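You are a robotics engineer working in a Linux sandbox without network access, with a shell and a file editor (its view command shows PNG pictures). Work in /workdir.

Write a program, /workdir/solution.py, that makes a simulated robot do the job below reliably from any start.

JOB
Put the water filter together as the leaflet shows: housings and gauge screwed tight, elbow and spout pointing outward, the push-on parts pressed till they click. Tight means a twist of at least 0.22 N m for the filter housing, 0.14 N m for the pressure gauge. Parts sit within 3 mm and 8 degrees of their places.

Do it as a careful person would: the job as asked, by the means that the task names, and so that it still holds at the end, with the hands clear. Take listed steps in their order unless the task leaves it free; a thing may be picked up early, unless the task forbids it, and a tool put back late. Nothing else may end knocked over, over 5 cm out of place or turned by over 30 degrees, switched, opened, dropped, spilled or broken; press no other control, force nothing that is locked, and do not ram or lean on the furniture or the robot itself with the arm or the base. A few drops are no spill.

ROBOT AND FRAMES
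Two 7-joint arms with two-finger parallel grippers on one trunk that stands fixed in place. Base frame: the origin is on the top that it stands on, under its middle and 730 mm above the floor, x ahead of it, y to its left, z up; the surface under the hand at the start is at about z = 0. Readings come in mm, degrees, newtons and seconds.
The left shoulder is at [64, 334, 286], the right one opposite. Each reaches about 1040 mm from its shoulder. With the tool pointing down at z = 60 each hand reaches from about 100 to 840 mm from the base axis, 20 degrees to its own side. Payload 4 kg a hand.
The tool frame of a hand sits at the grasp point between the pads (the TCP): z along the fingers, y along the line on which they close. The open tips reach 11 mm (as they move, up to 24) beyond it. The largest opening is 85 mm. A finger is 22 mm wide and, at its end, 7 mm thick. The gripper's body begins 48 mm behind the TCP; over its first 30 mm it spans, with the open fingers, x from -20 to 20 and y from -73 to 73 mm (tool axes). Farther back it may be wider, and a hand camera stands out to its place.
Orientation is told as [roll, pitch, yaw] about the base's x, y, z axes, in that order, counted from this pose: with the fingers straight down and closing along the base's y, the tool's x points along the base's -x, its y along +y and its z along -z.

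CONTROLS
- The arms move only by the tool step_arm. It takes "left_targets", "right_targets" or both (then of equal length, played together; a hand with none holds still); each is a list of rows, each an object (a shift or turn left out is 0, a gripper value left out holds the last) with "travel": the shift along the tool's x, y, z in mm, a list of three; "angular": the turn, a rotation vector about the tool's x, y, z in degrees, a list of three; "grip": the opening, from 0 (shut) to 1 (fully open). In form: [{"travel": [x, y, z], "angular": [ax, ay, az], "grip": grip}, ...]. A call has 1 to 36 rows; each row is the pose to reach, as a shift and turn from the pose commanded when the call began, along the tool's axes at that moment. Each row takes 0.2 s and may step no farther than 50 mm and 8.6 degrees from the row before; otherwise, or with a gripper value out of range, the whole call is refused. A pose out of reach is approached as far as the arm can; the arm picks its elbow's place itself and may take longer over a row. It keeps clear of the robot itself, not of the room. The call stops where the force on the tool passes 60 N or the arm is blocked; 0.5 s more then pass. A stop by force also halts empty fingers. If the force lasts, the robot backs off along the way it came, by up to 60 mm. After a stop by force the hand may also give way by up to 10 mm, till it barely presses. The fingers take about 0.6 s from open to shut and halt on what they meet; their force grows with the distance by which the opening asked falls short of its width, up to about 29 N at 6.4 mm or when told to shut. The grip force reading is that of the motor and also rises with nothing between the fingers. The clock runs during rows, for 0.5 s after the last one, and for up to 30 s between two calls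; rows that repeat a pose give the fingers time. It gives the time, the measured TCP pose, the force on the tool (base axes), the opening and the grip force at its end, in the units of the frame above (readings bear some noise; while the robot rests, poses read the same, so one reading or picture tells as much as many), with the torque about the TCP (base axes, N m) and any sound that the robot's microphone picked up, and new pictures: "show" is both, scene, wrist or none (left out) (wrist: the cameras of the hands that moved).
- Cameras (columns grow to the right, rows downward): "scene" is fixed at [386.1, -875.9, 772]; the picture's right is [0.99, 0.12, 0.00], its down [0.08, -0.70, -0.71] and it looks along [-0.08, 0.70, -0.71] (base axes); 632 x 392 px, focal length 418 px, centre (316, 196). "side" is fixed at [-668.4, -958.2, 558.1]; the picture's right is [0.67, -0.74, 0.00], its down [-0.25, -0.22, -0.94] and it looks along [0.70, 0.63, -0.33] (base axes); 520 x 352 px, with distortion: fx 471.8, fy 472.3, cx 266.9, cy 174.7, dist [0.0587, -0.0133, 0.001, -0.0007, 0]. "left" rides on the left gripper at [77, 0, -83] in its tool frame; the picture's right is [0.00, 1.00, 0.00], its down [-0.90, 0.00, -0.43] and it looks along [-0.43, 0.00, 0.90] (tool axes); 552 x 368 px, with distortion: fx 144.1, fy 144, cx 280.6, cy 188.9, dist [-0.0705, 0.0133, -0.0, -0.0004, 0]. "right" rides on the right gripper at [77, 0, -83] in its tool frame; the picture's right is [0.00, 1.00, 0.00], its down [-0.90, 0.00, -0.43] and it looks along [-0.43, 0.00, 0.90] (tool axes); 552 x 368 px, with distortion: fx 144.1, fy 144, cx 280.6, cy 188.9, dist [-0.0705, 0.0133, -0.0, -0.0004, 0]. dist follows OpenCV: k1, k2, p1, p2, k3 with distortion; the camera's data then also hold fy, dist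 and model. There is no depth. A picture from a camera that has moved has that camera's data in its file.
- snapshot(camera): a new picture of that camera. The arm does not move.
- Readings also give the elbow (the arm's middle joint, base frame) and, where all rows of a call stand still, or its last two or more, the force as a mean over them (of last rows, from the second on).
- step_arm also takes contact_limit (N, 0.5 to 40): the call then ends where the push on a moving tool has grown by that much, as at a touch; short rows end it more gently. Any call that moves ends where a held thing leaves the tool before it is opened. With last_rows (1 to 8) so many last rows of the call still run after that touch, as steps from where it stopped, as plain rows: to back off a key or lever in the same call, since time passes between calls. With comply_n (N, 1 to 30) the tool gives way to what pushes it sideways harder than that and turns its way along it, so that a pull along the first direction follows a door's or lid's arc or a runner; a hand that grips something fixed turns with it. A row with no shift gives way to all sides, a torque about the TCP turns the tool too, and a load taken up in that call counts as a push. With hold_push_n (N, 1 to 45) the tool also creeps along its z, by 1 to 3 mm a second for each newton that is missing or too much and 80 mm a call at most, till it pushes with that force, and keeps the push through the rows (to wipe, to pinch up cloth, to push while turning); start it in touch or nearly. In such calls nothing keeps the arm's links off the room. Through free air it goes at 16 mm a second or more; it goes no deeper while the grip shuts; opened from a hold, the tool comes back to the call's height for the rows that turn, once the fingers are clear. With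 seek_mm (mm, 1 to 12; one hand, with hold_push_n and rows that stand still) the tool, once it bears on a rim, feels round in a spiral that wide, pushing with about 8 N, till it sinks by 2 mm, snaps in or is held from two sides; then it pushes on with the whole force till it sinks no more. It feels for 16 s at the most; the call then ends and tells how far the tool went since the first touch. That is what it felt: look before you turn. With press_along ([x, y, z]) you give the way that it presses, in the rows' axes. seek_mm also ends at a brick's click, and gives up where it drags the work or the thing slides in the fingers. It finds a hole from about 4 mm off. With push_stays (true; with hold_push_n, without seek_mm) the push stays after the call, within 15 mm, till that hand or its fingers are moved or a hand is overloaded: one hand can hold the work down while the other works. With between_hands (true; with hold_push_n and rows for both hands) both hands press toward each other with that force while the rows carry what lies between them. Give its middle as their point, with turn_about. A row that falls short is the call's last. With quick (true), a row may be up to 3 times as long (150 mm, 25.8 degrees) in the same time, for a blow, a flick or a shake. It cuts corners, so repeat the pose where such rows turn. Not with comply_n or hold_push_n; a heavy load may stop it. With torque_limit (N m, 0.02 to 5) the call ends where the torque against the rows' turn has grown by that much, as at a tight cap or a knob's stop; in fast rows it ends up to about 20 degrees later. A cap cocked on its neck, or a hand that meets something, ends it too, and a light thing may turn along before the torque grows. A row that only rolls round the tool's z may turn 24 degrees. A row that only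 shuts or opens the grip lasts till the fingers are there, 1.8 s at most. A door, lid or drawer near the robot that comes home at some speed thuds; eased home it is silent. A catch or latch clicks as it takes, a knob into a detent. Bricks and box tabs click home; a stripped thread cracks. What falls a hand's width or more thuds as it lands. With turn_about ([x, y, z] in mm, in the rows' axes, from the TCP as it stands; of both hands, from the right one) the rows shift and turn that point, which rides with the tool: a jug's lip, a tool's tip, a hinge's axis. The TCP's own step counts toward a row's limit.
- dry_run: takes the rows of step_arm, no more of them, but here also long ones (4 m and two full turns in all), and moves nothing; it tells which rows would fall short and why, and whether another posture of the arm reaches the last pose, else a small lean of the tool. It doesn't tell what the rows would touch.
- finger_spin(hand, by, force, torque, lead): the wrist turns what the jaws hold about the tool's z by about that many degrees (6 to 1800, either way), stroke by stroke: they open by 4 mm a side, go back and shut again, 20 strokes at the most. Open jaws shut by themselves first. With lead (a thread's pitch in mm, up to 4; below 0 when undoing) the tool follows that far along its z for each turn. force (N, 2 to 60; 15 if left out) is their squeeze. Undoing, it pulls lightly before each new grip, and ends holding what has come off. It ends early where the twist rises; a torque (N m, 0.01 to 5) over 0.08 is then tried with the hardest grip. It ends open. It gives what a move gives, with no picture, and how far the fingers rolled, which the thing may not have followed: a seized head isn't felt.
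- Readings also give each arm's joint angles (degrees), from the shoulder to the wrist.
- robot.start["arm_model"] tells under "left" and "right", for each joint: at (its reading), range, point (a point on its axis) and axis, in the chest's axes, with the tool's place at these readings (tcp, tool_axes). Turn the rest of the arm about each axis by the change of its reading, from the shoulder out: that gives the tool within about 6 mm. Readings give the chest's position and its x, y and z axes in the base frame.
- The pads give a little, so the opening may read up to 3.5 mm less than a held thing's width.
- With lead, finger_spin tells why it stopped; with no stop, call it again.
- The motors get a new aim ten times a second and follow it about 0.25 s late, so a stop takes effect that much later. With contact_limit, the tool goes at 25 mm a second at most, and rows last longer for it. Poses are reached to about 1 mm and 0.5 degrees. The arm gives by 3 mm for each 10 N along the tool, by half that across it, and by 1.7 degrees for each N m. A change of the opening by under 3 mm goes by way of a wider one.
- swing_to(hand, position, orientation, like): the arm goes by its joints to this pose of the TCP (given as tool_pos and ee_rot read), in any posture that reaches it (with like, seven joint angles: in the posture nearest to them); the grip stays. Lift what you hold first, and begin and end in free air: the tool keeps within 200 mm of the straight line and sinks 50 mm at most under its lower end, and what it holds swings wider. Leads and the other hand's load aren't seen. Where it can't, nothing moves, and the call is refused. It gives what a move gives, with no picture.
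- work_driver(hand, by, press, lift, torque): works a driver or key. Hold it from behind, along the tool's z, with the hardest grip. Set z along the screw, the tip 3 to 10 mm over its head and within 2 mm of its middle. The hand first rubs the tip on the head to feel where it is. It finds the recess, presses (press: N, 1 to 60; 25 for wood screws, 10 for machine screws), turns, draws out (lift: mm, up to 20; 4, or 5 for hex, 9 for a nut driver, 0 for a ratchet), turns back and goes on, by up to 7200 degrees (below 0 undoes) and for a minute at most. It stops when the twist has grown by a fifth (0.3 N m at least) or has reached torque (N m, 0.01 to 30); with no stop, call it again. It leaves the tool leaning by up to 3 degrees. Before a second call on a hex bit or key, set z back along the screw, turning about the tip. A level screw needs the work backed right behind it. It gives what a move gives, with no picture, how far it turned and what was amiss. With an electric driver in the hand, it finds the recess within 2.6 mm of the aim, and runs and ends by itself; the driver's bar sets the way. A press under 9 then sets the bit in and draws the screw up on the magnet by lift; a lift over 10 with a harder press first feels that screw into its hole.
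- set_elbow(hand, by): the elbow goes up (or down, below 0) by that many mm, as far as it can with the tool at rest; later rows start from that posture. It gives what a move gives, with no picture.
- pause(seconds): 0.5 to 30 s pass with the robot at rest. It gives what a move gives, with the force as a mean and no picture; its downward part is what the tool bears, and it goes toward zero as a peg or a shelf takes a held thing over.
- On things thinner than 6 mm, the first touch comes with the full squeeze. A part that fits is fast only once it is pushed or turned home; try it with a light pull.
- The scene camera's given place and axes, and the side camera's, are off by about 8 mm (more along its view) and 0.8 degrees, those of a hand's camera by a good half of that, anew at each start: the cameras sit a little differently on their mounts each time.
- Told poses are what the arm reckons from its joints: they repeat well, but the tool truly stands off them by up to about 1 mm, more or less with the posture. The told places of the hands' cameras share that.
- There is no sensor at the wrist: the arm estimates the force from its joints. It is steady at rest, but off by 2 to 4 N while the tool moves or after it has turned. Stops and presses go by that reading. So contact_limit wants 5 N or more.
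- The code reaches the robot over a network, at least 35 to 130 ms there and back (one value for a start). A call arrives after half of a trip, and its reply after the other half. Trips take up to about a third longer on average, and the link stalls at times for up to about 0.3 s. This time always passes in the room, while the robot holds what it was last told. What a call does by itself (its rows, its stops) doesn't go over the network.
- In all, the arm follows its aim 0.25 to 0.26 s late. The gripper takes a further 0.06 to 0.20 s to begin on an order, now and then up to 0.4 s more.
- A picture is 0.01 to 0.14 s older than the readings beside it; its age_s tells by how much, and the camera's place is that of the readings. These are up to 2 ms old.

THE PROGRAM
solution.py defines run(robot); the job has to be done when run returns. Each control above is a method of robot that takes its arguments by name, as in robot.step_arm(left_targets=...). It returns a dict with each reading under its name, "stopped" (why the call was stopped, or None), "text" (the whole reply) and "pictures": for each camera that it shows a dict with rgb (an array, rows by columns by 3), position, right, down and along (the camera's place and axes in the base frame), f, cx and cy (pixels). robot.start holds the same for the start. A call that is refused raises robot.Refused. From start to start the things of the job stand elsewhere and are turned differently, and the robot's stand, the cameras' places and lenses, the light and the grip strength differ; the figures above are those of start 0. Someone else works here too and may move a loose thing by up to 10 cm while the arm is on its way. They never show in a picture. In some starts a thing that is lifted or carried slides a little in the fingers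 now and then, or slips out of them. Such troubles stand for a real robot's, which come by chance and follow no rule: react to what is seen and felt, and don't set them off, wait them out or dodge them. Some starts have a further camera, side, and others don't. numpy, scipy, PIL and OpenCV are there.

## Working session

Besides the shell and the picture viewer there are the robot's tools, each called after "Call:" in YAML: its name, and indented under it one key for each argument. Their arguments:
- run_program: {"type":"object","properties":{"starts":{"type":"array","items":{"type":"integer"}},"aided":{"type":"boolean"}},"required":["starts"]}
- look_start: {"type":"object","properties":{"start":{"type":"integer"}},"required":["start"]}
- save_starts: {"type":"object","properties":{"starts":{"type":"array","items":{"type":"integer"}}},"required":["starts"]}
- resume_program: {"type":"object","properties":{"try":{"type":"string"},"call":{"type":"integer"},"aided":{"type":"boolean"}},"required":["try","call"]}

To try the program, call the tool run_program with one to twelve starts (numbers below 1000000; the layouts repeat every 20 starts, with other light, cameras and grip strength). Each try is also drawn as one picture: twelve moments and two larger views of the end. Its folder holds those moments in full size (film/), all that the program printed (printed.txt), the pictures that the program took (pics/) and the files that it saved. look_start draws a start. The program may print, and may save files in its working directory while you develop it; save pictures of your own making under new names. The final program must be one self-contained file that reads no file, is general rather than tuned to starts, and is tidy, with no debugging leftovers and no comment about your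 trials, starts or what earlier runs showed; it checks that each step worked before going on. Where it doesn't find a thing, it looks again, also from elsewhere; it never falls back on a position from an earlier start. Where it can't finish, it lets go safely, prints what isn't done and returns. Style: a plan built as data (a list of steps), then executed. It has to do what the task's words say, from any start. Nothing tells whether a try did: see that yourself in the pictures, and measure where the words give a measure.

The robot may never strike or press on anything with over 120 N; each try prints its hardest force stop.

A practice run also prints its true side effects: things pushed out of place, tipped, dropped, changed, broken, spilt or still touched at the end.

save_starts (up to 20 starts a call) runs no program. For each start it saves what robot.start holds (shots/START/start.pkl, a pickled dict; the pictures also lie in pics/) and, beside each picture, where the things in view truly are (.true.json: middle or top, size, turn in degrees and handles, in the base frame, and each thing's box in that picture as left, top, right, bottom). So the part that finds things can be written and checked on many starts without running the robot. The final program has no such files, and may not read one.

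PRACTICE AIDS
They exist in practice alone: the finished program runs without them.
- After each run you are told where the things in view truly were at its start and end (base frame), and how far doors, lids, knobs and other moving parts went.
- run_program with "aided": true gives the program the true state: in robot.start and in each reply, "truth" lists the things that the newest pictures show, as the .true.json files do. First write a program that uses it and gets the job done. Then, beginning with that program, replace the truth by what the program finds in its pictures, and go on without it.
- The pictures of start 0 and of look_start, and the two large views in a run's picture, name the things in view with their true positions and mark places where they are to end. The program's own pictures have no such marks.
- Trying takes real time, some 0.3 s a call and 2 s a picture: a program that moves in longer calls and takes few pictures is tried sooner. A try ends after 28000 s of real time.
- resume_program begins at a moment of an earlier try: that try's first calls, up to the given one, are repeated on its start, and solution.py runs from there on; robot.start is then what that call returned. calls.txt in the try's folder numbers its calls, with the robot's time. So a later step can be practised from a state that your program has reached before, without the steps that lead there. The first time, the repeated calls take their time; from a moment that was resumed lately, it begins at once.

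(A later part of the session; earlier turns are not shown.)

```bash
cd /workdir; cat src/10_geometry.py src/20_parts.py
```

```text
"""Puts the water filter together, in the order of its leaflet.

Lengths are in mm, angles in degrees, and poses are 4 x 4 matrices.  A part's
own frame sits at the middle of its underside, with z along its axis.
"""
import re
from collections import Counter
from contextlib import suppress
from dataclasses import dataclass
from functools import lru_cache
from itertools import combinations, product

import cv2
import numpy as np
from scipy import ndimage, optimize
from scipy.spatial.transform import Rotation

# ---------------------------------------------------------------- geometry

UP = np.array([0.0, 0.0, 1.0])


def shift(x=0.0, y=0.0, z=0.0):
    pose = np.eye(4)
    pose[:3, 3] = x, y, z
    return pose


def turn(x=0.0, y=0.0, z=0.0):
    """The turn by a rotation vector."""
    pose = np.eye(4)
    pose[:3, :3] = cv2.Rodrigues(np.radians([x, y, z]))[0]
    return pose


def nudge(six):
    return shift(*six[:3]) @ turn(*six[3:])


def inverse(pose):
    return np.linalg.inv(pose)


def carry(pose, points):
    return np.asarray(points, float) @ pose[:3, :3].T + pose[:3, 3]


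def unit(vectors):
    return vectors / np.maximum(np.linalg.norm(vectors, axis=-1, keepdims=True), 1e-9)


def wrap(angle, period=360):
    return (angle + period / 2) % period - period / 2


def heading(pose):
    return np.degrees(np.arctan2(pose[1, 0], pose[0, 0]))


def tilt(pose):
    return np.degrees(np.arccos(np.clip(pose[2, 2], -1, 1)))


def upright(pose):
    """The same place and heading, standing on the table."""
    return shift(*pose[:2, 3]) @ turn(z=heading(pose))


def rotation_vector(pose):
    return Rotation.from_matrix(pose[:3, :3]).as_rotvec(degrees=True)


def apart(a, b):
    """The level distance between two poses."""
    return np.linalg.norm(a[:2, 3] - b[:2, 3])


def lattice(*axes):
    return np.stack(np.meshgrid(*axes, indexing="ij"), -1).astype(float)


def circle(count):
    """Points of the unit circle, and its tangents there."""
    a = np.linspace(0, 2 * np.pi, count, endpoint=False)
    return np.c_[np.cos(a), np.sin(a), 0 * a], np.c_[-np.sin(a), np.cos(a), 0 * a]


# ---------------------------------------------------------------- shapes
# edges(eye) gives points and tangents of a shape's outline as seen from eye;
# hides(eye, points) tells which points lie behind the shape;
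# gaps(points) tells how far points are beside it and above it.

SKIN = 0.15


class Cylinder:
    def __init__(self, radius, bottom, top, place=np.eye(4), rims="both", sides=True, solid=True):
        self.radius, self.bottom, self.top = radius, bottom, top
        self.place, self.sides, self.solid = place, sides, solid
        self.rims = {"both": (bottom, top), "top": (top,), "bottom": (bottom,), "none": ()}[rims]

    def edges(self, eye):
        ring, along = circle(int(12 + 1.5 * self.radius))
        points = [ring * self.radius + z * UP for z in self.rims]
        tangents = [along] * len(points)
        if self.sides:
            towards = np.arctan2(eye[1], eye[0])
            aside = np.arccos(self.radius / max(np.hypot(*eye[:2]), self.radius))
            heights = np.linspace(self.bottom, self.top, int(4 + (self.top - self.bottom) / 5))[1:-1]
            for a in (towards - aside, towards + aside):
                points.append(lattice([self.radius * np.cos(a)], [self.radius * np.sin(a)], heights)[0, 0])
                tangents.append(np.tile(UP, (len(heights), 1)))
        return np.vstack(points), np.vstack(tangents)

    def hides(self, eye, points):
        ray = points - eye + 1e-9
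        a, b = (ray[:, :2] ** 2).sum(1), ray[:, :2] @ eye[:2]
        square = b * b - a * (eye[:2] @ eye[:2] - (self.radius - SKIN) ** 2)
        root = np.sqrt(np.maximum(square, 0))
        ends = (np.array([[self.bottom + SKIN], [self.top - SKIN]]) - eye[2]) / ray[:, 2]
        enter = np.maximum((-b - root) / a, ends.min(0))
        leave = np.minimum((-b + root) / a, ends.max(0))
        return (enter < leave) & (enter < 1) & (leave > 0)

    def gaps(self, points):
        return np.hypot(points[:, 0], points[:, 1]) - self.radius, points[:, 2] - self.top


class Block:
    def __init__(self, low, high, place=np.eye(4), top_only=False, solid=True):
        self.low, self.high = np.array(low, float), np.array(high, float)
        self.place, self.solid = place, solid
        points, tangents = [], []
        for axis in range(2 if top_only else 3):
            spans = [(0, 1), (0, 1), (1,) if top_only else (0, 1)]
            spans[axis] = np.linspace(0.1, 0.9, int(4 + (high[axis] - low[axis]) / 9))
            points.append(self.low + lattice(*spans).reshape(-1, 3) * (self.high - self.low))
            tangents.append(np.tile(np.eye(3)[axis], (len(points[-1]), 1)))
        self.lines = np.vstack(points), np.vstack(tangents)

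    def edges(self, eye):
        return self.lines

    def hides(self, eye, points):
        ray = points - eye + 1e-9
        ends = np.stack([(self.low + SKIN - eye) / ray, (self.high - SKIN - eye) / ray])
        enter, leave = ends.min(0).max(1), ends.max(0).min(1)
        return (enter < leave) & (enter < 1) & (leave > 0)

    def gaps(self, points):
        beyond = np.maximum(np.maximum(self.low - points, points - self.high), 0)
        return np.hypot(beyond[:, 0], beyond[:, 1]), points[:, 2] - self.high[2]


class Hoop:
    """A ring of round cord."""
    place, solid = np.eye(4), False

    def __init__(self, radius, cord):
        self.radius, self.cord = radius, cord

    def edges(self, eye):
        ring, along = circle(48)
        core = ring * self.radius + self.cord * UP
        aside = self.cord * unit(np.cross(along, core - eye))
        return np.vstack([core + aside, core - aside]), np.vstack([along, along])


def rim(radius, height, place=np.eye(4)):
    """A circle drawn on a level face."""
    return Cylinder(radius, height - 1, height, place, "top", sides=False, solid=False)


def hidden(shapes, eye, points, pose=np.eye(4)):
    behind = np.zeros(len(points), bool)
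    for shape in shapes:
        if shape.solid:
            back = inverse(pose @ shape.place)
            behind |= shape.hides(carry(back, eye), carry(back, points))
    return behind


def clearance(shapes, points):
    """How far each point is from the nearest of some standing shapes."""
    nearest = np.full(len(points), 999.0)
    for shape in shapes:
        gaps = shape.gaps(carry(inverse(shape.place), points))
        nearest = np.minimum(nearest, np.hypot(*np.maximum(gaps, 0)))
    return nearest


def outline(shapes, eye):
    """The visible edge points of a model and their tangents, all in the model's frame."""
    points, tangents = [], []
    for shape in shapes:
        p, t = shape.edges(carry(inverse(shape.place), eye))
        points.append(carry(shape.place, p))
        tangents.append(t @ shape.place[:3, :3].T)
    points, tangents = np.vstack(points), np.vstack(tangents)
    seen = ~hidden(shapes, eye, points)
    return points[seen], tangents[seen]


# ---------------------------------------------------------------- the gripper

FINGERS_DOWN = np.diag([-1.0, 1.0, -1.0, 1.0])


def tip_reach(width):
    """How far the finger tips reach beyond the TCP at this opening."""
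    return np.sqrt(57 ** 2 - (width / 2 - 5) ** 2) - 32.5


def gripper_blocks(width):
    tip, half = tip_reach(width), width / 2
    blocks = [Block((-20, -40, -100), (20, 40, -48))]
    for side in (turn(), turn(z=180)):
        blocks += [Block((-11, half, tip - 38), (11, half + 7.5, tip), side),
                   Block((-8, half + 7, tip - 38), (8, half + 14, tip - 6), side),
                   Block((-17, half - 2, tip - 54), (17, half + 34, tip - 38), side),
                   Block((-19.5, max(half - 16, 0), -52), (19.5, 47 + 0.31 * width, tip - 54), side),
                   Block((-15, 20, -90), (15, 62 + 0.12 * width, -52), side)]
    return blocks


WRIST_BLOCKS = [Block((-55, -15, -118), (-28, 15, -82)),     # box on the back
                Block((64, -14, -114), (101, 14, -82)),      # hand camera
                Block((30, -45, -175), (86, 45, -135)),      # sensor head
                Block((-42, -42, -300), (42, 42, -200)),     # wrist
                Block((-38, -16, -200), (38, 16, -100)),     # the round body, as three blocks
                Block((-16, -38, -200), (16, 38, -100)),
                Block((-28, -28, -200), (28, 28, -100))]


@lru_cache
def hand_points(width):
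    """Points on the edges and undersides of the hand, in the tool's frame."""
    points = []
    for block in gripper_blocks(width) + WRIST_BLOCKS:
        spans = [np.linspace(a, b, int((b - a) / 8) + 2) for a, b in zip(block.low[:2], block.high[:2])]
        points.append(carry(block.place, np.vstack([block.lines[0], lattice(*spans, block.high[2:]).reshape(-1, 3)])))
    return np.vstack(points)


# ---------------------------------------------------------------- the kit

PLATE = 26
SEDIMENT, CARBON, MINERAL = STATIONS = (-85, 30), (0, 30), (85, 30)
INLET, PRESSURE, MONTH, FLOW, OUTLET = (-116, -46), (-60, -46), (0, -46), (58, -46), (116, -46)

BASE = [Block((-139, -74.2, 0), (139, 74.2, 25), top_only=True),
        Block((-25, -12.5, 25), (25, -1.6, PLATE), top_only=True, solid=False),
        Block((60, -12.5, 25), (110, -1.6, PLATE), top_only=True, solid=False),
        *[Cylinder(23, PLATE, 41, shift(*s)) for s in STATIONS],
        *[Cylinder(6, 41, 55, shift(*s), "top") for s in STATIONS],
        Cylinder(11.1, PLATE, 40, shift(*INLET)), rim(7.5, 40, shift(*INLET)),
        Cylinder(12, PLATE, 27, shift(*PRESSURE), "bottom", sides=False),
        Cylinder(6, PLATE, 33, shift(*MONTH)),
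        Block((-11.4, -11.4, PLATE), (11.4, 11.4, 34.9), shift(*FLOW)),
        Block((-8.6, -8.6, PLATE), (8.6, 8.6, 34.9), shift(*FLOW), top_only=True, solid=False),
        Cylinder(10.4, PLATE, 33, shift(*OUTLET), "bottom"), Cylinder(6.2, 34, 52, shift(*OUTLET), "none")]


# The arms' columns and the camera pole with its bracket.
FIXTURES = [Cylinder(50, 0, 650, shift(60, 330)), Cylinder(50, 0, 650, shift(60, -330)),
            Cylinder(46, 0, 85), Block((-75, -23, 0), (66, 23, 88)), Cylinder(16, 0, 650, shift(0, 0, 85) @ turn(y=-20))]


@dataclass(frozen=True, eq=False)
class Kind:
    name: str
    radius: float
    height: float
    width: float            # between the fingers
    grip: float             # the height of the finger tips above its underside
    face: tuple             # what shows from above: colour, inner and outer radius, height
    shapes: list
    flank: str = None       # the colour of its side, where that tells it from others
    period: int = 0         # the turn after which it looks the same; 0 if it is round
    arm: tuple = None       # what stands out along its x: colour, from where to where, height


def cartridge(colour, flank):
    shapes = [Cylinder(17.4, 0, 83, rims="bottom"), Cylinder(18, 83, 90), Cylinder(5.7, 90, 97.5, rims="top")]
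    return Kind(colour + " cartridge", 18, 98, 36, 70, ("white", 9, 18, 90), shapes, flank)


RING = Kind("sealing ring", 28, 4, 56, -2, ("cord", 24, 28, 2), [Hoop(26.3, 1.9)])
WHITE, BLACK, GREEN = cartridge("white", "cream"), cartridge("black", "black"), cartridge("green", "green")
CAP = Kind("centering cap", 21.5, 15, 43, 5, ("blue", 0, 21.5, 15), [rim(21.3, 14.8)])
HOUSING = Kind("filter housing", 28, 124, 56, 104, ("white", 0, 27, 124),
               [Cylinder(25.4, 104, 124, rims="top", sides=False), Cylinder(27, 14, 104, rims="none", solid=False),
                rim(24.2, 14)])
COLLAR = Kind("spout collar", 18, 8, 36, 1.5, ("black", 11, 18, 8), [Cylinder(17.7, 0, 8), rim(11, 8)])
VALVE = Kind("valve", 11.3, 32, 16, 13, ("brass", 0, 9, 16),
             [Block((-8, -8, 0), (8, 8, 20)), Cylinder(3, 20, 30.5, rims="top")], period=90)
SCREEN = Kind("inlet screen", 7, 24, 14, 17, ("white", 0, 7, 24), [Cylinder(6.9, 0, 24)])
MARKER = Kind("month marker", 17, 14, 34, 4, ("yellow", 0, 17, 14), [Cylinder(16.7, 0.8, 14)])
GAUGE = Kind("pressure gauge", 18, 28, 36, 15, ("white", 0, 16.5, 28), [rim(17, 28)])
KNOB = Kind("valve knob", 14.5, 18, 29, 5, ("red", 0, 14, 18), [Cylinder(13.8, 2, 18)])
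ELBOW = Kind("inlet elbow", 15.5, 40, 31, 16, ("grey", 0, 14, 40),
             [Cylinder(15.4, 0, 38.7, rims="bottom"), rim(12.7, 40), Cylinder(6.9, 29, 33.2, shift(z=31) @ turn(y=90)),
              Cylinder(6.2, 15, 29, shift(z=31) @ turn(y=90), "none")], period=360, arm=("blue", 29, 34, 31))
SPOUT = Kind("spout", 13, 137, 21, 113, ("chrome", 0, 10, 137),
             [Cylinder(12.6, 0, 22, rims="bottom"), Cylinder(10.3, 22, 137, rims="top"),
              Cylinder(3.8, 10, 69, shift(z=127) @ turn(y=90), "none"), Cylinder(4, 105, 127, shift(65), "none")],
             period=360, arm=("chrome", 18, 68, 127))

# In the order in which they are looked for: those that are hard to mistake come first.
KINDS = HOUSING, CAP, GREEN, BLACK, WHITE, RING, MARKER, KNOB, GAUGE, ELBOW, COLLAR, SPOUT, SCREEN, VALVE
RACK_TOP = 17       # the rings come on the bars of a rack


@dataclass(eq=False)
class Part:
    kind: Kind
    pose: np.ndarray

    def lying(self):
        return tilt(self.pose) > 45

    def middle(self):
        return carry(self.pose, self.kind.height / 2 * UP)

    def bulk(self):
        """Standing shapes that enclose it."""
        kind = self.kind
        if self.lying():
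            ends = carry(self.pose, np.outer(np.linspace(0.1, 0.9, 5), kind.height * UP))
            return [Cylinder(kind.radius, -kind.radius, kind.radius, shift(*point)) for point in ends]
        shapes = [Cylinder(kind.radius, 0, kind.height, self.pose)]
        if kind.arm:
            shapes.append(Block((0, -7, kind.height - 20), (kind.arm[2] + 2, 7, kind.height - 2), self.pose))
        return shapes


@dataclass(frozen=True, eq=False)
class Step:
    """One part goes on.  Heights are those of its underside."""
    kind: Kind
    port: tuple
    mouth: float            # where it first meets what it goes on
    seat: float             # where it is home
    snug: bool = False      # a ring that has to be pushed home from above
    clicks: bool = False
    frail: bool = False     # what it goes on unlatches at a small strain
    yaw: float = 0          # on the base, for a part that is not round
    thread: tuple = None    # pitch, turns, and the twist in N m at which to stop

    def pose(self, base, height=None):
        return base @ shift(*self.port, self.seat if height is None else height) @ turn(z=self.yaw)


PLAN = [*[Step(RING, station, 41, PLATE, snug=True) for station in STATIONS],
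        Step(WHITE, SEDIMENT, 55, 41),
        Step(BLACK, CARBON, 55, 41),
        Step(GREEN, MINERAL, 55, 41),
        *[Step(CAP, station, 139, 131) for station in STATIONS],
        *[Step(HOUSING, station, 146, 30, thread=(3, 3, 0.45)) for station in STATIONS],
        Step(COLLAR, OUTLET, 34, PLATE),
        Step(VALVE, FLOW, 35, PLATE, clicks=True),
        Step(SCREEN, INLET, 40, PLATE),
        Step(GAUGE, PRESSURE, 40, 29, thread=(1.5, 4, 0.3)),
        Step(MARKER, MONTH, 34, PLATE, clicks=True),
        Step(KNOB, FLOW, 57, 46, clicks=True, frail=True),
        Step(ELBOW, INLET, 50, PLATE, clicks=True, yaw=180),
        Step(SPOUT, OUTLET, 54, 34, clicks=True)]
```

```bash
cd /workdir; cat src/30_vision.py src/40_table.py
```

```text
# ---------------------------------------------------------------- pictures

OPPONENT = np.array([[0.33, 0.34, 0.33], [1, -1, 0], [0.5, 0.5, -1]], np.float32)


class Camera:
    """What is learnt about one camera: its place on its mount and its colour cast."""

    def __init__(self, picture, holder=np.eye(4)):
        told = shift(*picture["position"])
        axes = np.array([picture["right"], picture["down"], picture["along"]]).T
        told[:3, :3] = Rotation.from_matrix(axes).as_matrix()
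        self.mount = inverse(holder) @ told
        self.white = self.wood = None


class View:
    """One picture.  For a hand's camera, holder is the tool's pose and width its opening."""

    def __init__(self, picture, camera, holder=np.eye(4), width=None):
        self.camera, self.holder = camera, holder
        self.rgb = np.asarray(picture["rgb"])
        self.image = self.rgb.astype(np.float32) @ OPPONENT.T
        self.focal = np.array([picture["f"], picture.get("fy", picture["f"])])
        self.centre = np.array([picture["cx"], picture["cy"]])
        self.distortion = np.array(picture.get("dist", np.zeros(5)), float)
        self.size = np.array(self.rgb.shape[1::-1])
        self.open = self.open_pixels(width)
        self.memory = {}

    @property
    def pose(self):
        return self.holder @ self.camera.mount

    def pixels(self, local):
        """Pixels of points given in the camera's frame; those behind it land outside."""
        xy = np.clip(local[..., :2] / np.maximum(local[..., 2:], 1e-3), -4, 4)
        x, y = xy[..., 0], xy[..., 1]
        k1, k2, p1, p2, k3 = self.distortion
        r = x * x + y * y
        gain = 1 + r * (k1 + r * (k2 + r * k3))
        gain = np.where(r > 2, np.maximum(gain, 0.8), gain)
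        bent = np.stack([x * gain + 2 * p1 * x * y + p2 * (r + 2 * x * x),
                         y * gain + p1 * (r + 2 * y * y) + 2 * p2 * x * y], -1)
        return bent * self.focal + self.centre

    def project(self, points):
        return self.pixels(carry(inverse(self.pose), points))

    def rays(self, pixels):
        """Unit rays through pixels, in the camera's frame."""
        lens = np.array([[self.focal[0], 0, self.centre[0]], [0, self.focal[1], self.centre[1]], [0, 0, 1]])
        flat = cv2.undistortPoints(np.asarray(pixels, float).reshape(-1, 1, 2), lens, self.distortion)
        return unit(np.c_[flat[:, 0], np.ones(len(flat))])

    def open_pixels(self, width):
        """1 where the camera's own gripper is not in the way."""
        if width is None:
            return np.ones(self.rgb.shape[:2], np.float32)
        grid = lattice(np.arange(0.5, self.size[0], 2), np.arange(0.5, self.size[1], 2))
        mount = self.camera.mount
        covered = hidden(gripper_blocks(width), mount[:3, 3], carry(mount, 400 * self.rays(grid)))
        covered = ndimage.binary_dilation(covered.reshape(grid.shape[:2]).T)
        return cv2.resize(1 - covered.astype(np.float32), tuple(map(int, self.size)))

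    def shows(self, pixels, border=3):
        inside = ((pixels > border) & (pixels < self.size - 1 - border)).all(-1)
        return inside & (sample(self.open, pixels) > 0.9)

    def tones(self):
        """Per pixel, as logarithms: brightness, red over green, green over blue."""
        r, g, b = np.log(cv2.GaussianBlur(self.rgb.astype(np.float32), (0, 0), 0.5) + 12).transpose(2, 0, 1)
        return np.dstack([(r + g) / 2, r - g, g - b])


def sample(image, pixels, how=cv2.INTER_LINEAR):
    grid = np.clip(pixels, -99, 9999).astype(np.float32)
    if grid.ndim == 2:
        return cv2.remap(image, grid[None], None, how)[0]
    return cv2.remap(image, grid, None, how)


# ---------------------------------------------------------------- fitting models to edges

def find_edges(view, local, tangents, reach):
    """For model points in the camera's frame: the nearest strong edge across each, its normal and weight."""
    at = view.pixels(local)
    along = unit(view.pixels(local + 0.2 * tangents) - at)
    normal = np.c_[-along[:, 1], along[:, 0]]
    steps = np.arange(-reach - 1, reach + 1.01, 0.25)
    lines = at[:, None] + steps[:, None] * normal[:, None]
    profile = sum(w * sample(view.image, lines + k * along[:, None], cv2.INTER_CUBIC)
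                  for k, w in ((-1, 0.25), (0, 0.5), (1, 0.25)))
    slope = np.linalg.norm(profile[:, 6:] - profile[:, :-6], axis=2) / 1.5
    before, here, after, steps = slope[:, :-2], slope[:, 1:-1], slope[:, 2:], steps[4:-4]
    peak = (here >= before) & (here > after) & (here > 4)
    best = np.arange(len(at)), np.argmax(peak * np.sqrt(here) * np.exp(-(steps / reach) ** 2), 1)
    fine = (before[best] - after[best]) / (before[best] - 2 * here[best] + after[best] - 1e-6)
    offset = steps[best[1]] + 0.125 * np.clip(fine, -2, 2)
    return at + offset[:, None] * normal, normal, peak[best] * np.minimum(here[best] / 20, 1)


def visible_outline(view, shapes, in_camera, others):
    """The edge points that a view can show; others are (shapes, pose) that may stand in the way."""
    points, tangents = outline(shapes, inverse(in_camera)[:3, 3])
    seen = view.shows(view.pixels(carry(in_camera, points)))
    in_room = carry(view.pose @ in_camera, points)
    for other, pose in others:
        seen &= ~hidden(other, view.pose[:3, 3], in_room, pose)
    return points[seen], tangents[seen]


def align(views, shapes, placed, spread, reaches, others=(), start=None):
    """Finds the numbers p for which the model, at placed(p, view) in each camera's frame, lies on edges.

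    spread tells how far each number may be from 0.  Returns p and the share of the outline that edges bear out.
    """
    spread = np.asarray(spread, float)
    free = np.flatnonzero(spread)
    p = np.zeros(len(spread)) if start is None else np.array(start, float)
    for reach in reaches:
        errors, slopes, weights = [], [], []
        for view in views:
            now = placed(p, view)
            points, tangents = visible_outline(view, shapes, now, others)
            if len(points) < 5:
                continue
            found, normal, weight = find_edges(view, carry(now, points), tangents @ now[:3, :3].T, reach)
            poses = [now] + [placed(p + 0.02 * np.eye(len(p))[i], view) for i in free]
            off = ((view.pixels(np.array([carry(pose, points) for pose in poses])) - found) * normal).sum(2)
            errors.append(off[0])
            slopes.append((off[1:] - off[0]).T / 0.02)
            weights.append(weight)
        if not errors:
            return p, 0.0
        errors, slopes, weights = np.concatenate(errors), np.vstack(slopes), np.concatenate(weights)
        step, prior = np.zeros(len(free)), spread[free] ** -2
        for k in range(10):
            w = 0.3 * weights / (max(0.4, 0.5 * reach * 0.7 ** k) ** 2 + (errors + slopes @ step) ** 2)
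            step = -np.linalg.solve(slopes.T @ (slopes * w[:, None]) + np.diag(prior),
                                    slopes.T @ (w * errors) + prior * p[free])
        p[free] += step
    return p, float(np.mean(np.sqrt(weights) * np.exp(-((errors + slopes @ step) / 0.9) ** 2)))


def fit(views, shapes, pose, spread, reaches=(4, 3, 2, 2), others=()):
    """Refines a pose; spread holds the play along and about the model's own axes."""
    p, support = align(views, shapes, lambda p, view: inverse(view.pose) @ pose @ nudge(p), spread, reaches, others)
    return pose @ nudge(p), support


def base_pattern(yaw, cell):
    """The base from above, in the tones of View.tones with white at 0."""
    span = np.arange(-168, 169, cell)
    x, y, _ = np.moveaxis(carry(turn(z=-yaw), lattice(span, span, [0])[:, :, 0]), 2, 0)
    pattern = np.full(x.shape + (3,), (-0.4, 0.25, 0.45), np.float32)
    pattern[(abs(x) < 140) & (abs(y) < 75)] = 0
    spots = [(s, 24, (-0.5, -0.04, -0.04)) for s in STATIONS]
    spots += [(INLET, 12, (-0.8, 0, 0)), (FLOW, 12, (-0.6, 0, 0))]
    spots += [(PRESSURE, 12, (-0.6, 0.25, 0.8)), (OUTLET, 12, (-0.6, 0.25, 0.8))]
    for (u, v), radius, tone in spots:
        pattern[np.hypot(x - u, y - v) < radius] = tone
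    for u, tone in ((0, (-0.9, 0, 0)), (85, (-0.5, -0.4, 0.3))):
        pattern[(abs(x - u) < 25) & (abs(y + 7) < 6)] = tone
    used = (abs(x) < 152) & (abs(y) < 87)
    return cv2.GaussianBlur(pattern, (0, 0), 1), used.astype(np.float32)


def spot_base(view, near=None, cell=5):
    """The pose at which a view shows the base, and how well its edges bear that out."""
    if near is None:
        spans, yaws = (np.arange(-250, 1050, cell), np.arange(-1150, 1150, cell)), range(0, 360, 6)
    else:
        spans, yaws = near[:2, 3:] + np.arange(-240, 241, cell), heading(near) + np.arange(-45, 46, 3)
    grid = lattice(*spans, [PLATE + 3])[:, :, 0]
    pixels = view.project(grid)
    shown = view.shows(pixels)
    if not shown.any():
        return near, 0
    above = cv2.GaussianBlur(sample(view.tones(), pixels), (0, 0), 1)
    above[~shown] = np.median(above[shown], 0)
    gain = np.float32([1, 2, 1.5])
    above = (above - above.mean((0, 1))) * gain
    guesses, fits = [], []
    for yaw in yaws:
        pattern, used = base_pattern(yaw, cell)
        pattern = (pattern - pattern[used > 0].mean(0)) * used[..., None] * gain
        match = sum(cv2.filter2D(above[..., k], -1, pattern[..., k]) for k in range(3))
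        power = cv2.filter2D((above ** 2).sum(2), -1, used)
        power -= (cv2.filter2D(above, -1, used) ** 2).sum(2) / used.sum()
        match /= np.sqrt(np.maximum(power, 0) + 0.03 * used.sum())
        at = np.unravel_index(match.argmax(), match.shape)
        guesses.append((match[at], *grid[at][:2], yaw))
    for _, x, y, yaw in sorted(guesses)[-4:]:
        pose, support = fit([view], BASE, shift(x, y) @ turn(z=yaw), (15, 15, 8, 1, 1, 5), (5, 4, 3, 2, 2))
        in_camera = inverse(view.pose) @ pose
        whole = len(outline(BASE, inverse(in_camera)[:3, 3])[0])
        fits.append((pose, support * np.sqrt(len(visible_outline(view, BASE, in_camera, ())[0]) / whole)))
    return max(fits, key=lambda found: found[1])


def find_base(views):
    """The base's pose in the view that shows it best, or None."""
    pose, support = max(map(spot_base, views), key=lambda found: found[1])
    return upright(pose) if support > 0.36 else None


def calibrate(camera, views, base):
    """Corrects a camera's mount from its views of the base; returns the base's pose and the edges' support."""
    def placed(p, view):
        return inverse(view.pose @ nudge(p[:6])) @ base @ nudge(p[6:])

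    def misfit(p):
        corners = lattice((-140, 140), (-75, 75), [PLATE])
        gaps = [carry(placed(p, view), corners) - carry(inverse(view.pose) @ pose, corners)
                for view, pose, support in spotted if support > 0.36]
        return np.r_[np.ravel(gaps), p / np.maximum(spread, 0.01)]

    spread = (6, 6, 6, 0.6, 0.6, 0.6, 20, 20, 0, 0, 0, 5)
    spotted = [(view, *spot_base(view, base)) for view in views]
    p, support = align(views, BASE, placed, spread, (4, 3, 2, 2), start=optimize.least_squares(misfit, np.zeros(12)).x)
    camera.mount = camera.mount @ nudge(p[:6])
    return base @ nudge(p[6:]), support


# ---------------------------------------------------------------- the table

def learn_colours(views, base):
    """Takes a camera's white from the base's plate and its wood colour from the table around it."""
    def tones_at(points):
        seen = [(view, view.project(carry(base, points))) for view in views]
        return np.vstack([sample(view.tones(), pixels)[view.shows(pixels)] for view, pixels in seen])

    camera = views[0].camera
    plate = tones_at(lattice(range(-125, 126, 5), range(-60, 61, 5), [PLATE]).reshape(-1, 3))
    around = lattice(range(-260, 261, 8), range(-200, 201, 8), [0]).reshape(-1, 3)
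    camera.white = np.median(plate[plate[:, 0] >= np.percentile(plate[:, 0], 40)], 0)
    camera.wood = np.median(tones_at(around[(abs(around[:, :2]) > (160, 95)).any(1)]), 0) - camera.white


def bare_wood(view):
    """1 where a picture shows the table's wood."""
    colour, wood = (view.tones() - view.camera.white)[..., 1:], view.camera.wood[1:]
    along, across = colour @ wood / (wood @ wood), colour @ (-wood[1], wood[0]) / (wood @ wood)
    return cv2.medianBlur(((along > 0.5) & (along < 1.7) & (abs(across) < 0.25)).astype(np.float32), 5)


class Table:
    """A map of the table that tells for each cell how high a thing on it may be."""
    CELL, UNKNOWN = 10, 200

    def __init__(self):
        self.grid = lattice(range(-350, 1050, self.CELL), range(-1300, 1300, self.CELL), [0])[:, :, 0]
        self.heights = np.full(self.grid.shape[:2], self.UNKNOWN, np.float32)

    def at(self, layer, points):
        """The values of a map layer under points."""
        cells = np.round((points[..., :2] - self.grid[0, 0, :2]) / self.CELL).astype(int)
        cells = np.clip(cells, 0, np.array(layer.shape) - 1)
        return layer[cells[..., 0], cells[..., 1]]

    def distance(self, point):
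        return np.linalg.norm(self.grid[..., :2] - point[:2], axis=2)

    def clearance(self, shapes):
        return clearance(shapes, self.grid.reshape(-1, 3)).reshape(self.heights.shape)

    def hull(self, points):
        """True for the cells that lie between some points."""
        cells = np.round((np.array(points)[:, 1::-1] - self.grid[0, 0, 1::-1]) / self.CELL).astype(np.int32)
        return cv2.fillConvexPoly(np.zeros(self.heights.shape, np.uint8), cv2.convexHull(cells), 1) > 0

    def sight(self, view, height, steepness):
        """1 where a view shows the cells from well above, fading to 0 at that slope of its rays."""
        points = self.grid + height * UP
        ray = view.pose[:3, 3] - points
        slope = np.hypot(ray[..., 0], ray[..., 1]) / np.maximum(ray[..., 2], 1)
        return view.shows(view.project(points)) * np.clip(2 * (steepness - slope), 0, 1)

    def take_in(self, view):
        """The air is free wherever the wood shows through it."""
        wood = bare_wood(view)
        for height in range(0, self.UNKNOWN, 25):
            free = (sample(wood, view.project(self.grid + height * UP)) > 0.9) & (self.sight(view, height, 2) > 0)
            self.heights[free] = np.minimum(self.heights[free], height)

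    def margin(self):
        """How far each cell lies inside the open table; small things on it don't count."""
        patches, _ = ndimage.label(ndimage.binary_opening(self.heights == 0, np.ones((3, 3))))
        top = patches == 1 + np.bincount(patches.ravel(), minlength=2)[1:].argmax()
        top = ndimage.binary_fill_holes(ndimage.binary_closing(top, iterations=3))
        return ndimage.distance_transform_edt(top) * self.CELL
```

```bash
cd /workdir; cat src/45_finding.py src/50_arms.py src/60_grasps.py
```

```text
# ---------------------------------------------------------------- finding parts

# Ranges of a pixel's tones: its brightness beside that of the wood around, red over green, green over blue.
COLOURS = {"white": ((0.16, 9), (-0.06, 0.06), (-0.06, 0.08)),
           "grey": ((-0.25, 0.18), (-0.08, 0.03), (-0.1, 0.04)),
           "chrome": ((-9, 9), (-0.06, 0.07), (-0.08, 0.11)),
           "cream": ((-0.25, 9), (0, 0.11), (0, 0.17)),
           "black": ((-9, -0.5), (-0.06, 0.15), (-0.1, 0.22)),
           "blue": ((-9, 0.1), (-9, -0.04), (-9, -0.15)),
           "green": ((-9, 0.1), (-9, -0.15), (0.12, 9)),
           "red": ((-9, 9), (0.38, 9), (-0.1, 0.25)),
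           "yellow": ((-0.1, 9), (0, 0.28), (0.48, 9)),
           "brass": ((-9, 9), (0.08, 0.45), (0.52, 9))}


def per_view(function):
    """Keeps what a function has worked out from a view."""
    def remembered(view, *details):
        if (function, details) not in view.memory:
            view.memory[function, details] = function(view, *details)
        return view.memory[function, details]
    return remembered


@per_view
def shades(view):
    tones = (view.tones() - view.camera.white).astype(np.float32)
    wood = bare_wood(view) * view.open + 1e-4
    tones[..., 0] -= cv2.GaussianBlur(wood * tones[..., 0], (0, 0), 20) / cv2.GaussianBlur(wood, (0, 0), 20)
    return tones


@per_view
def colour_map(view, colour):
    """How well each pixel matches a colour, from 0 to 1; "cord" is any thin dark line."""
    tones = shades(view)
    if colour == "cord":
        return np.clip(5 * cv2.morphologyEx(tones[..., 0], cv2.MORPH_BLACKHAT, np.ones((9, 9))) - 0.4, 0, 1)
    low, high = np.float32(COLOURS[colour]).T
    return np.clip(1 + (np.minimum(tones - low, high - tones) / np.float32([0.12, 0.04, 0.07])).min(2), 0, 1)


@per_view
def candidates(view, kind, level, cell=2.5):
    """Places at which one view shows something like the face of a part that stands on that level."""
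    colour, inner, outer, height = kind.face
    eye = view.pose[:3, 3]
    reach = 1.9 * (eye[2] - level - height)
    if reach < 50:
        return []
    grid = lattice(*(eye[:2, None] + np.arange(-reach, reach, cell)), [level + height])[:, :, 0]
    pixels = view.project(grid)
    above = sample(colour_map(view, colour) * view.open, pixels)
    radius = np.linalg.norm(lattice(*[np.arange(-40, 41, cell)] * 2), axis=2)
    face, around = (radius >= inner) & (radius <= outer), abs(radius - outer - 7) < 3
    score = cv2.filter2D(above, -1, face / face.sum() - around / around.sum())
    peaks = (score > 0.4) & (score == ndimage.maximum_filter(score, 11))
    return list(grid[peaks] - height * UP)


def likeness(view, kind, places, others):
    """For each place: how well its colours match a part's, and how good the view of it is."""
    def share(colour, offsets):
        points = places[:, None] + offsets
        pixels = view.project(points)
        shown = view.shows(pixels)
        for shapes, pose in others:
            shown &= ~hidden(shapes, eye, points.reshape(-1, 3), pose).reshape(shown.shape)
        return (sample(colour_map(view, colour), pixels) * shown).sum(1) / np.maximum(shown.sum(1), 1), shown.mean(1)

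    colour, inner, outer, height = kind.face
    eye, ring = view.pose[:3, 3], circle(12)[0]
    face, shown = share(colour, ring * (inner + (outer - inner) * np.tile([[0.35], [0.65]], (6, 1))) + height * UP)
    around, _ = share(colour, ring * (outer + 6) + height * UP)
    ray = eye - places - height * UP
    steep = np.clip(1.7 - 0.7 * np.hypot(ray[:, 0], ray[:, 1]) / np.maximum(ray[:, 2], 1), 0, 1)
    return np.maximum(face - 0.7 * around, 0), shown ** 2 * steep * np.minimum(320 / np.linalg.norm(ray, axis=1), 1)


def flank_match(views, kind, place):
    """How well the side of a part at that place has the colour of its kind."""
    matches, weights = [0], [0.2]
    for view in views:
        ray = view.pose[:3, 3] - place - 50 * UP
        pixels = view.project(place + kind.radius * unit(ray * (1, 1, 0)) + np.outer((30, 45, 60), UP))
        matches.append(sample(colour_map(view, kind.flank), pixels).mean())
        breadth = np.clip(2 * (np.hypot(*ray[:2]) - 35) / ray[2], 0, 1)
        weights.append(view.shows(pixels).all() * breadth * min(350 / np.linalg.norm(ray), 1) ** 3)
    return np.average(matches, weights=weights)


def arm_match(views, kind, pose):
    """How well a part's arm, at this pose, stands out by its colour."""
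    if not kind.arm:
        return 0
    colour, near, far, height = kind.arm
    points = carry(pose, lattice(np.linspace(near, far, 8), (-11, 0, 11), [height]))[:, :, 0]
    return np.mean([sample(colour_map(view, colour) * view.open, view.project(points)) @ (-0.3, 1, -0.3)
                    for view in views])


def fit_standing(views, kind, pose, others=()):
    """Fits an upright part near a pose, trying its headings."""
    if kind.period:
        turned = [pose @ turn(z=yaw) for yaw in range(0, kind.period, 5 if kind.arm else 10)]
        turned.sort(key=lambda guess: -arm_match(views, kind, guess))
        tries = [fit(views, kind.shapes, guess, (3, 3, 0, 0, 0, 4), (3, 2), others) for guess in turned[:9]]
        pose = max(tries, key=lambda found: found[1] + 0.3 * arm_match(views, kind, found[0]))[0]
    return fit(views, kind.shapes, pose, (4, 4, 0, 0, 0, 6 * bool(kind.period)), (3, 2, 2), others)


def sightings(views, kind, level, allowed, others):
    """Parts of a kind that the views agree on, as (belief, pose); allowed tells where they can be."""
    places = np.array([place for view in views for place in candidates(view, kind, level)]).reshape(-1, 3)
    places = places[allowed(places)]
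    if not len(places):
        return []
    match, weight = np.array([likeness(view, kind, places, others) for view in views]).transpose(1, 2, 0)
    agreed = (match * weight).sum(1) / (weight.sum(1) + 0.5)
    found = []
    while agreed.max() > 0.3 and len(found) < 8:
        best = agreed.argmax()
        clear = [views[i] for i in np.argsort(-weight[best] * match[best])[:5] if weight[best, i] > 0]
        pose, _ = fit_standing(clear, kind, shift(*places[best]), others)
        support = np.mean([fit([view], kind.shapes, pose, (2, 2, 0, 0, 0, 0), (3, 2), others)[1] for view in clear[:3]])
        belief = agreed[best] * support * (flank_match(views, kind, pose[:3, 3]) if kind.flank else 1)
        found.append((belief, pose))
        agreed[np.linalg.norm(places - places[best], axis=1) < 20] = 0
    return found


# ---------------------------------------------------------------- the arms

SHORTEST_SPAN, LONGEST_SPAN = 256, 715      # from shoulder to wrist
CLEAR_HEIGHT = 178                          # above all the parts


class Trouble(Exception):
    """Something did not work as planned."""


class DeadEnd(Trouble):
    """Trying again would do harm."""


def tool_pose(point, yaw, lean=0):
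    """The fingers down at a point, the camera towards yaw and the wrist leaning that way."""
    return shift(*point) @ turn(z=yaw) @ turn(y=lean) @ turn(x=180)


class Hand:
    def __init__(self, robot, side):
        self.robot, self.side = robot, side
        self.sounds = []
        self.held = None    # a Part, with its pose in the tool's frame
        self.grasp = None
        self.left_at = None     # where it last let a part go
        self.lost = None        # the kind of part that has just slipped out
        self.unreached = []
        self.note(robot.start)
        model = robot.start["arm_model"][side]
        points = np.array([*model["point"], model["tcp"]])
        self.shoulder = robot.start["chest position"] + points[0] * (1, 1, 0)
        self.upper_arm, self.forearm, self.length = np.linalg.norm(np.diff(points[1::2], axis=0), axis=1)
        self.sense = np.sign(model["axis"][0][2])
        self.camera = Camera(robot.start["pictures"][side], self.pose)

    def note(self, reply):
        pose = shift(*reply[self.side + "_tool_pos"])
        pose[:3, :3] = Rotation.from_euler("xyz", reply[self.side + "_ee_rot"], degrees=True).as_matrix()
        self.pose = pose @ FINGERS_DOWN
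        self.width = reply[self.side + "_gripper_width"]
        self.sounds += re.findall("snap|pop|crack", str(reply.get("heard")))
        return reply

    def view(self, picture):
        return View(picture, self.camera, self.pose, self.width)

    def look(self):
        return self.view(self.robot.snapshot(camera=self.side)["pictures"][self.side])

    def wrist(self, pose):
        """From the shoulder to the wrist."""
        return pose[:3, 3] - self.length * pose[:3, 2] - self.shoulder

    def stance(self, pose):
        """The arm's bearing and level reach, and the tool's roll, pitch and side lean in the arm's plane."""
        x, y, _ = self.wrist(pose)
        bearing = np.degrees(np.arctan2(y, x))
        local = turn(z=-bearing) @ pose @ turn(x=180)
        pitch, aside, roll = Rotation.from_matrix(local[:3, :3]).as_euler("YXZ", degrees=True)
        return bearing, np.hypot(x, y), roll, pitch, aside

    def passes(self, wrists):
        """How near the arm comes to the other arm's column with its wrist at these offsets from the shoulder."""
        way, column = wrists[..., :2], np.array([0, -2 * self.shoulder[1]])
        along = np.clip(way @ column / ((way ** 2).sum(-1) + 1), 0, 1)
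        return np.linalg.norm(way * along[..., None] - column, axis=-1)

    def reaches(self, pose):
        wrist = self.wrist(pose)
        if not SHORTEST_SPAN < np.linalg.norm(wrist) < LONGEST_SPAN or self.passes(wrist) < 140:
            return False
        bearing, _, roll, _, aside = self.stance(pose)
        return abs(bearing) < 160 and abs(roll) + 1.5 * abs(aside) < 160

    def posture(self, pose):
        """Joint angles near those that reach a pose with the elbow up."""
        bearing, out, roll, pitch, _ = self.stance(pose)
        a, b, rise = self.upper_arm, self.forearm, self.wrist(pose)[2]
        bend = np.arccos(np.clip((out ** 2 + rise ** 2 - a * a - b * b) / (2 * a * b), -1, 1))
        lift = np.arctan2(out, rise) - np.arctan2(b * np.sin(bend), a + b * np.cos(bend))
        lift, bend = np.degrees([lift, bend])
        return [self.sense * bearing, lift, 0, bend, 0, 180 + pitch - lift - bend, self.sense * roll]

    def spot(self, bearing, out, height, roll):
        point = carry(turn(z=bearing), (out, 0, height)) + self.shoulder * (1, 1, 0)
        return tool_pose(point, bearing + roll)

    def swing(self, goal):
        angles = Rotation.from_matrix((goal @ FINGERS_DOWN)[:3, :3]).as_euler("xyz", degrees=True)
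        self.note(self.robot.swing_to(hand=self.side, position=goal[:3, 3].tolist(), orientation=angles.tolist(),
                                      like=list(map(float, self.posture(goal)))))
        self.check_load()

    def route(self, goal, pull):
        """Poses near the straight line but round the arm's own column, drawn up and towards the shoulder by pull."""
        (a, out_a, roll_a, *_), (b, out_b, roll_b, *_) = self.stance(self.pose), self.stance(goal)
        heights, sweep = (self.pose[2, 3], goal[2, 3]), np.radians(abs(b - a)) + 0.01
        for share in np.linspace(0, 1, max(int(abs(b - a) / 45), pull > 0) + 2)[1:-1]:
            out = np.sin(sweep) / (np.sin(share * sweep) / out_b + np.sin(sweep - share * sweep) / out_a)
            bearing, height, roll = np.dot([(a, b), heights, (roll_a, roll_b)], (1 - share, share))
            yield self.spot(bearing, max(min(out, 560) * (sweep < 3) - pull, 260), height + 15 + pull / 2, roll)
        yield goal

    def travel(self, goal):
        """Through free air."""
        for pull in (0, 70, 140):
            self.rise()
            with suppress(self.robot.Refused):
                for pose in self.route(goal, pull):
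                    self.swing(pose)
                break
        self.check_at(goal)

    def check_at(self, goal):
        way = inverse(self.pose) @ goal
        if np.linalg.norm(way[:3, 3]) > 4 or np.linalg.norm(rotation_vector(way)) > 4:
            self.unreached.append(goal)
            raise Trouble(f"the {self.side} hand did not get where it was sent")

    def play(self, rows, **options):
        reply = self.note(self.robot.step_arm(**{self.side + "_targets": rows}, **options))
        self.check_load()
        return reply

    def move(self, goal, pace=45, width=None, **options):
        """In a straight line, by pace mm a row."""
        way = inverse(self.pose) @ goal
        travel, angular = way[:3, 3], rotation_vector(way)
        count = min(int(max(np.linalg.norm(travel) / pace, np.linalg.norm(angular) / 8)) + 1, 36)
        grip = {} if width is None else {"grip": min(width / 85, 1)}
        return self.play([{"travel": (k * travel).tolist(), "angular": (k * angular).tolist(), **grip}
                          for k in np.linspace(0, 1, count + 1)[1:]], **options)

    def lift(self, height, **options):
        return self.move(shift(z=height) @ self.pose, **options)

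    def grip(self, width):
        self.play([{"grip": min(width / 85, 1)}])

    def press(self, force, **options):
        """Straight down."""
        return self.play([{"travel": [0, 0, 0]}] * 6, hold_push_n=force, press_along=(-self.pose[2, :3]).tolist(),
                         **options)

    def load(self):
        """The pose of the held part in the room."""
        return self.pose @ self.held.pose

    def tips(self):
        """The lowest edge of the finger tips."""
        return carry(self.pose, (np.copysign(11, -self.pose[2, 0]), 0, tip_reach(self.width)))

    def check_load(self):
        if self.held and abs(self.width - self.held.kind.width) > 4.5:
            self.lost, self.held = self.held.kind, None
            raise Trouble(f"the {self.lost.name} is not in the fingers")

    def rise(self):
        """Straight up, till the fingers and their load are above all the parts, however the hand turns."""
        below = np.linalg.norm(self.held.pose[:3, 3]) if self.held else 20
        if self.pose[2, 3] - below < CLEAR_HEIGHT - 5:
            self.lift(CLEAR_HEIGHT + below - self.pose[2, 3])

    def perch(self):
        """A pose out of the other arm's way."""
        return self.spot(55 * np.sign(self.shoulder[1]), 250, 480, 0)

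    def parked(self):
        return np.linalg.norm((self.perch() - self.pose)[:3, 3]) < 10

    def park(self):
        if not self.parked():
            self.travel(self.perch())


# ---------------------------------------------------------------- choosing grasps

LEANS = 0, 8, -8, 15, -15, 22, -22, 30, -30
SIDE_LEANS = -55, 55, -65, 65, -78      # for a part that has to be stood up
SPIN_STEP = 10


@dataclass(frozen=True)
class Grasp:
    """How a part sits in a hand; twist is the camera's bearing from the part's arm, if it has one."""
    hand: Hand
    lean: float
    twist: float

    def tool(self, part, spin):
        """The tool's pose on a part, spun about the part's axis.  A leaning pad takes it nearer its low corner."""
        kind, slope = part.kind, np.radians(abs(self.lean))
        if self.lean in SIDE_LEANS:
            aside, tips, beyond = 0, 0.6 * kind.height, min(kind.width / 2 - 2 - 11 * np.cos(slope), 9)
        else:
            aside, beyond = 0.16 * self.lean, 0
            tips = max(kind.grip, 0.4 - part.pose[2, 3]) + (11 - abs(aside)) * np.sin(slope) * (kind.grip > 0)
        return (part.pose @ tool_pose(tips * UP, spin + self.twist, self.lean)
                @ shift(-aside, 0, beyond - tip_reach(kind.width)))


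def grasps_for(part, hands):
    leans, twists = (SIDE_LEANS, (90, -90)) if part.lying() else (LEANS, (-20, 0, 20, 160, 180, 200))
    return [Grasp(*choice) for choice in product(hands, leans, twists if part.kind.arm else (0,))]


@dataclass
class Approach:
    """The best way to bring a grasp to a place; from that spin the hand can turn clockwise by sweep."""
    cost: float
    spin: float
    sweep: float = 0


def approaches(part, grasps, obstacles, unknown, play, turning=False):
    """The approach of each grasp that can reach a part, with the fingers open by play beyond it.

    unknown(points) tells which points lie in space that has not been seen to be free.
    """
    kind, place = part.kind, part.middle()
    near = [shape for shape in obstacles if clearance([shape], place[None])[0] < 300]
    top = carry(part.pose, circle(8)[0] * kind.radius + kind.height * UP)

    def cost(grasp, spin):
        hand, tool = grasp.hand, grasp.tool(part, spin)
        lean = tilt(tool @ FINGERS_DOWN)
        if part.lying() and lean > 40:
            return np.inf
        if not (hand.reaches(tool) and hand.reaches(shift(z=CLEAR_HEIGHT - part.pose[2, 3]) @ tool)):
            return np.inf
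        points = carry(tool, hand_points(kind.width + play))
        room = clearance(near, points).min()
        if room < (4 if turning else 2) or part.lying() and points[:, 2].min() < 0:
            return np.inf
        blind = hidden(near, (tool @ hand.camera.mount)[:3, 3] + 30 * UP, top).mean()
        _, _, roll, _, aside = hand.stance(tool)
        cramped = max(220 - hand.passes(hand.wrist(tool)), 0) / 30
        failed = sum(4 + 12 * (abs(wrap(heading(pose) - heading(tool))) < 35)
                     for pose in hand.unreached if apart(pose, tool) < 40)
        return (20 / min(room, 20) + 3 * blind + min(40 * unknown(points).mean(), 5) + cramped + failed
                + (lean / 18) ** 2 + (aside / 20) ** 2 + (roll / 200) ** 2)

    found = {}
    spins = -np.arange(0, 360, kind.period or SPIN_STEP)
    for grasp in grasps:
        costs = np.array([cost(grasp, spin) for spin in spins])
        ways = [Approach(c, spin) for c, spin in zip(costs, spins)]
        if turning:
            ways = [Approach(np.roll(costs, -i)[:n + 1].max() + 25 / n, spins[i], n * SPIN_STEP)
                    for i, n in product(range(len(spins)), range(3, 25))]
        best = min(ways, key=lambda way: way.cost)
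        if np.isfinite(best.cost):
            found[grasp] = best
    return found


def best_grasp(source, target):
    """The cheapest grasp that both sets of approaches have, with its cost."""
    shared = [(source[grasp].cost + target[grasp].cost, grasp) for grasp in source if grasp in target]
    return min(shared, key=lambda found: found[0], default=(np.inf, None))
```

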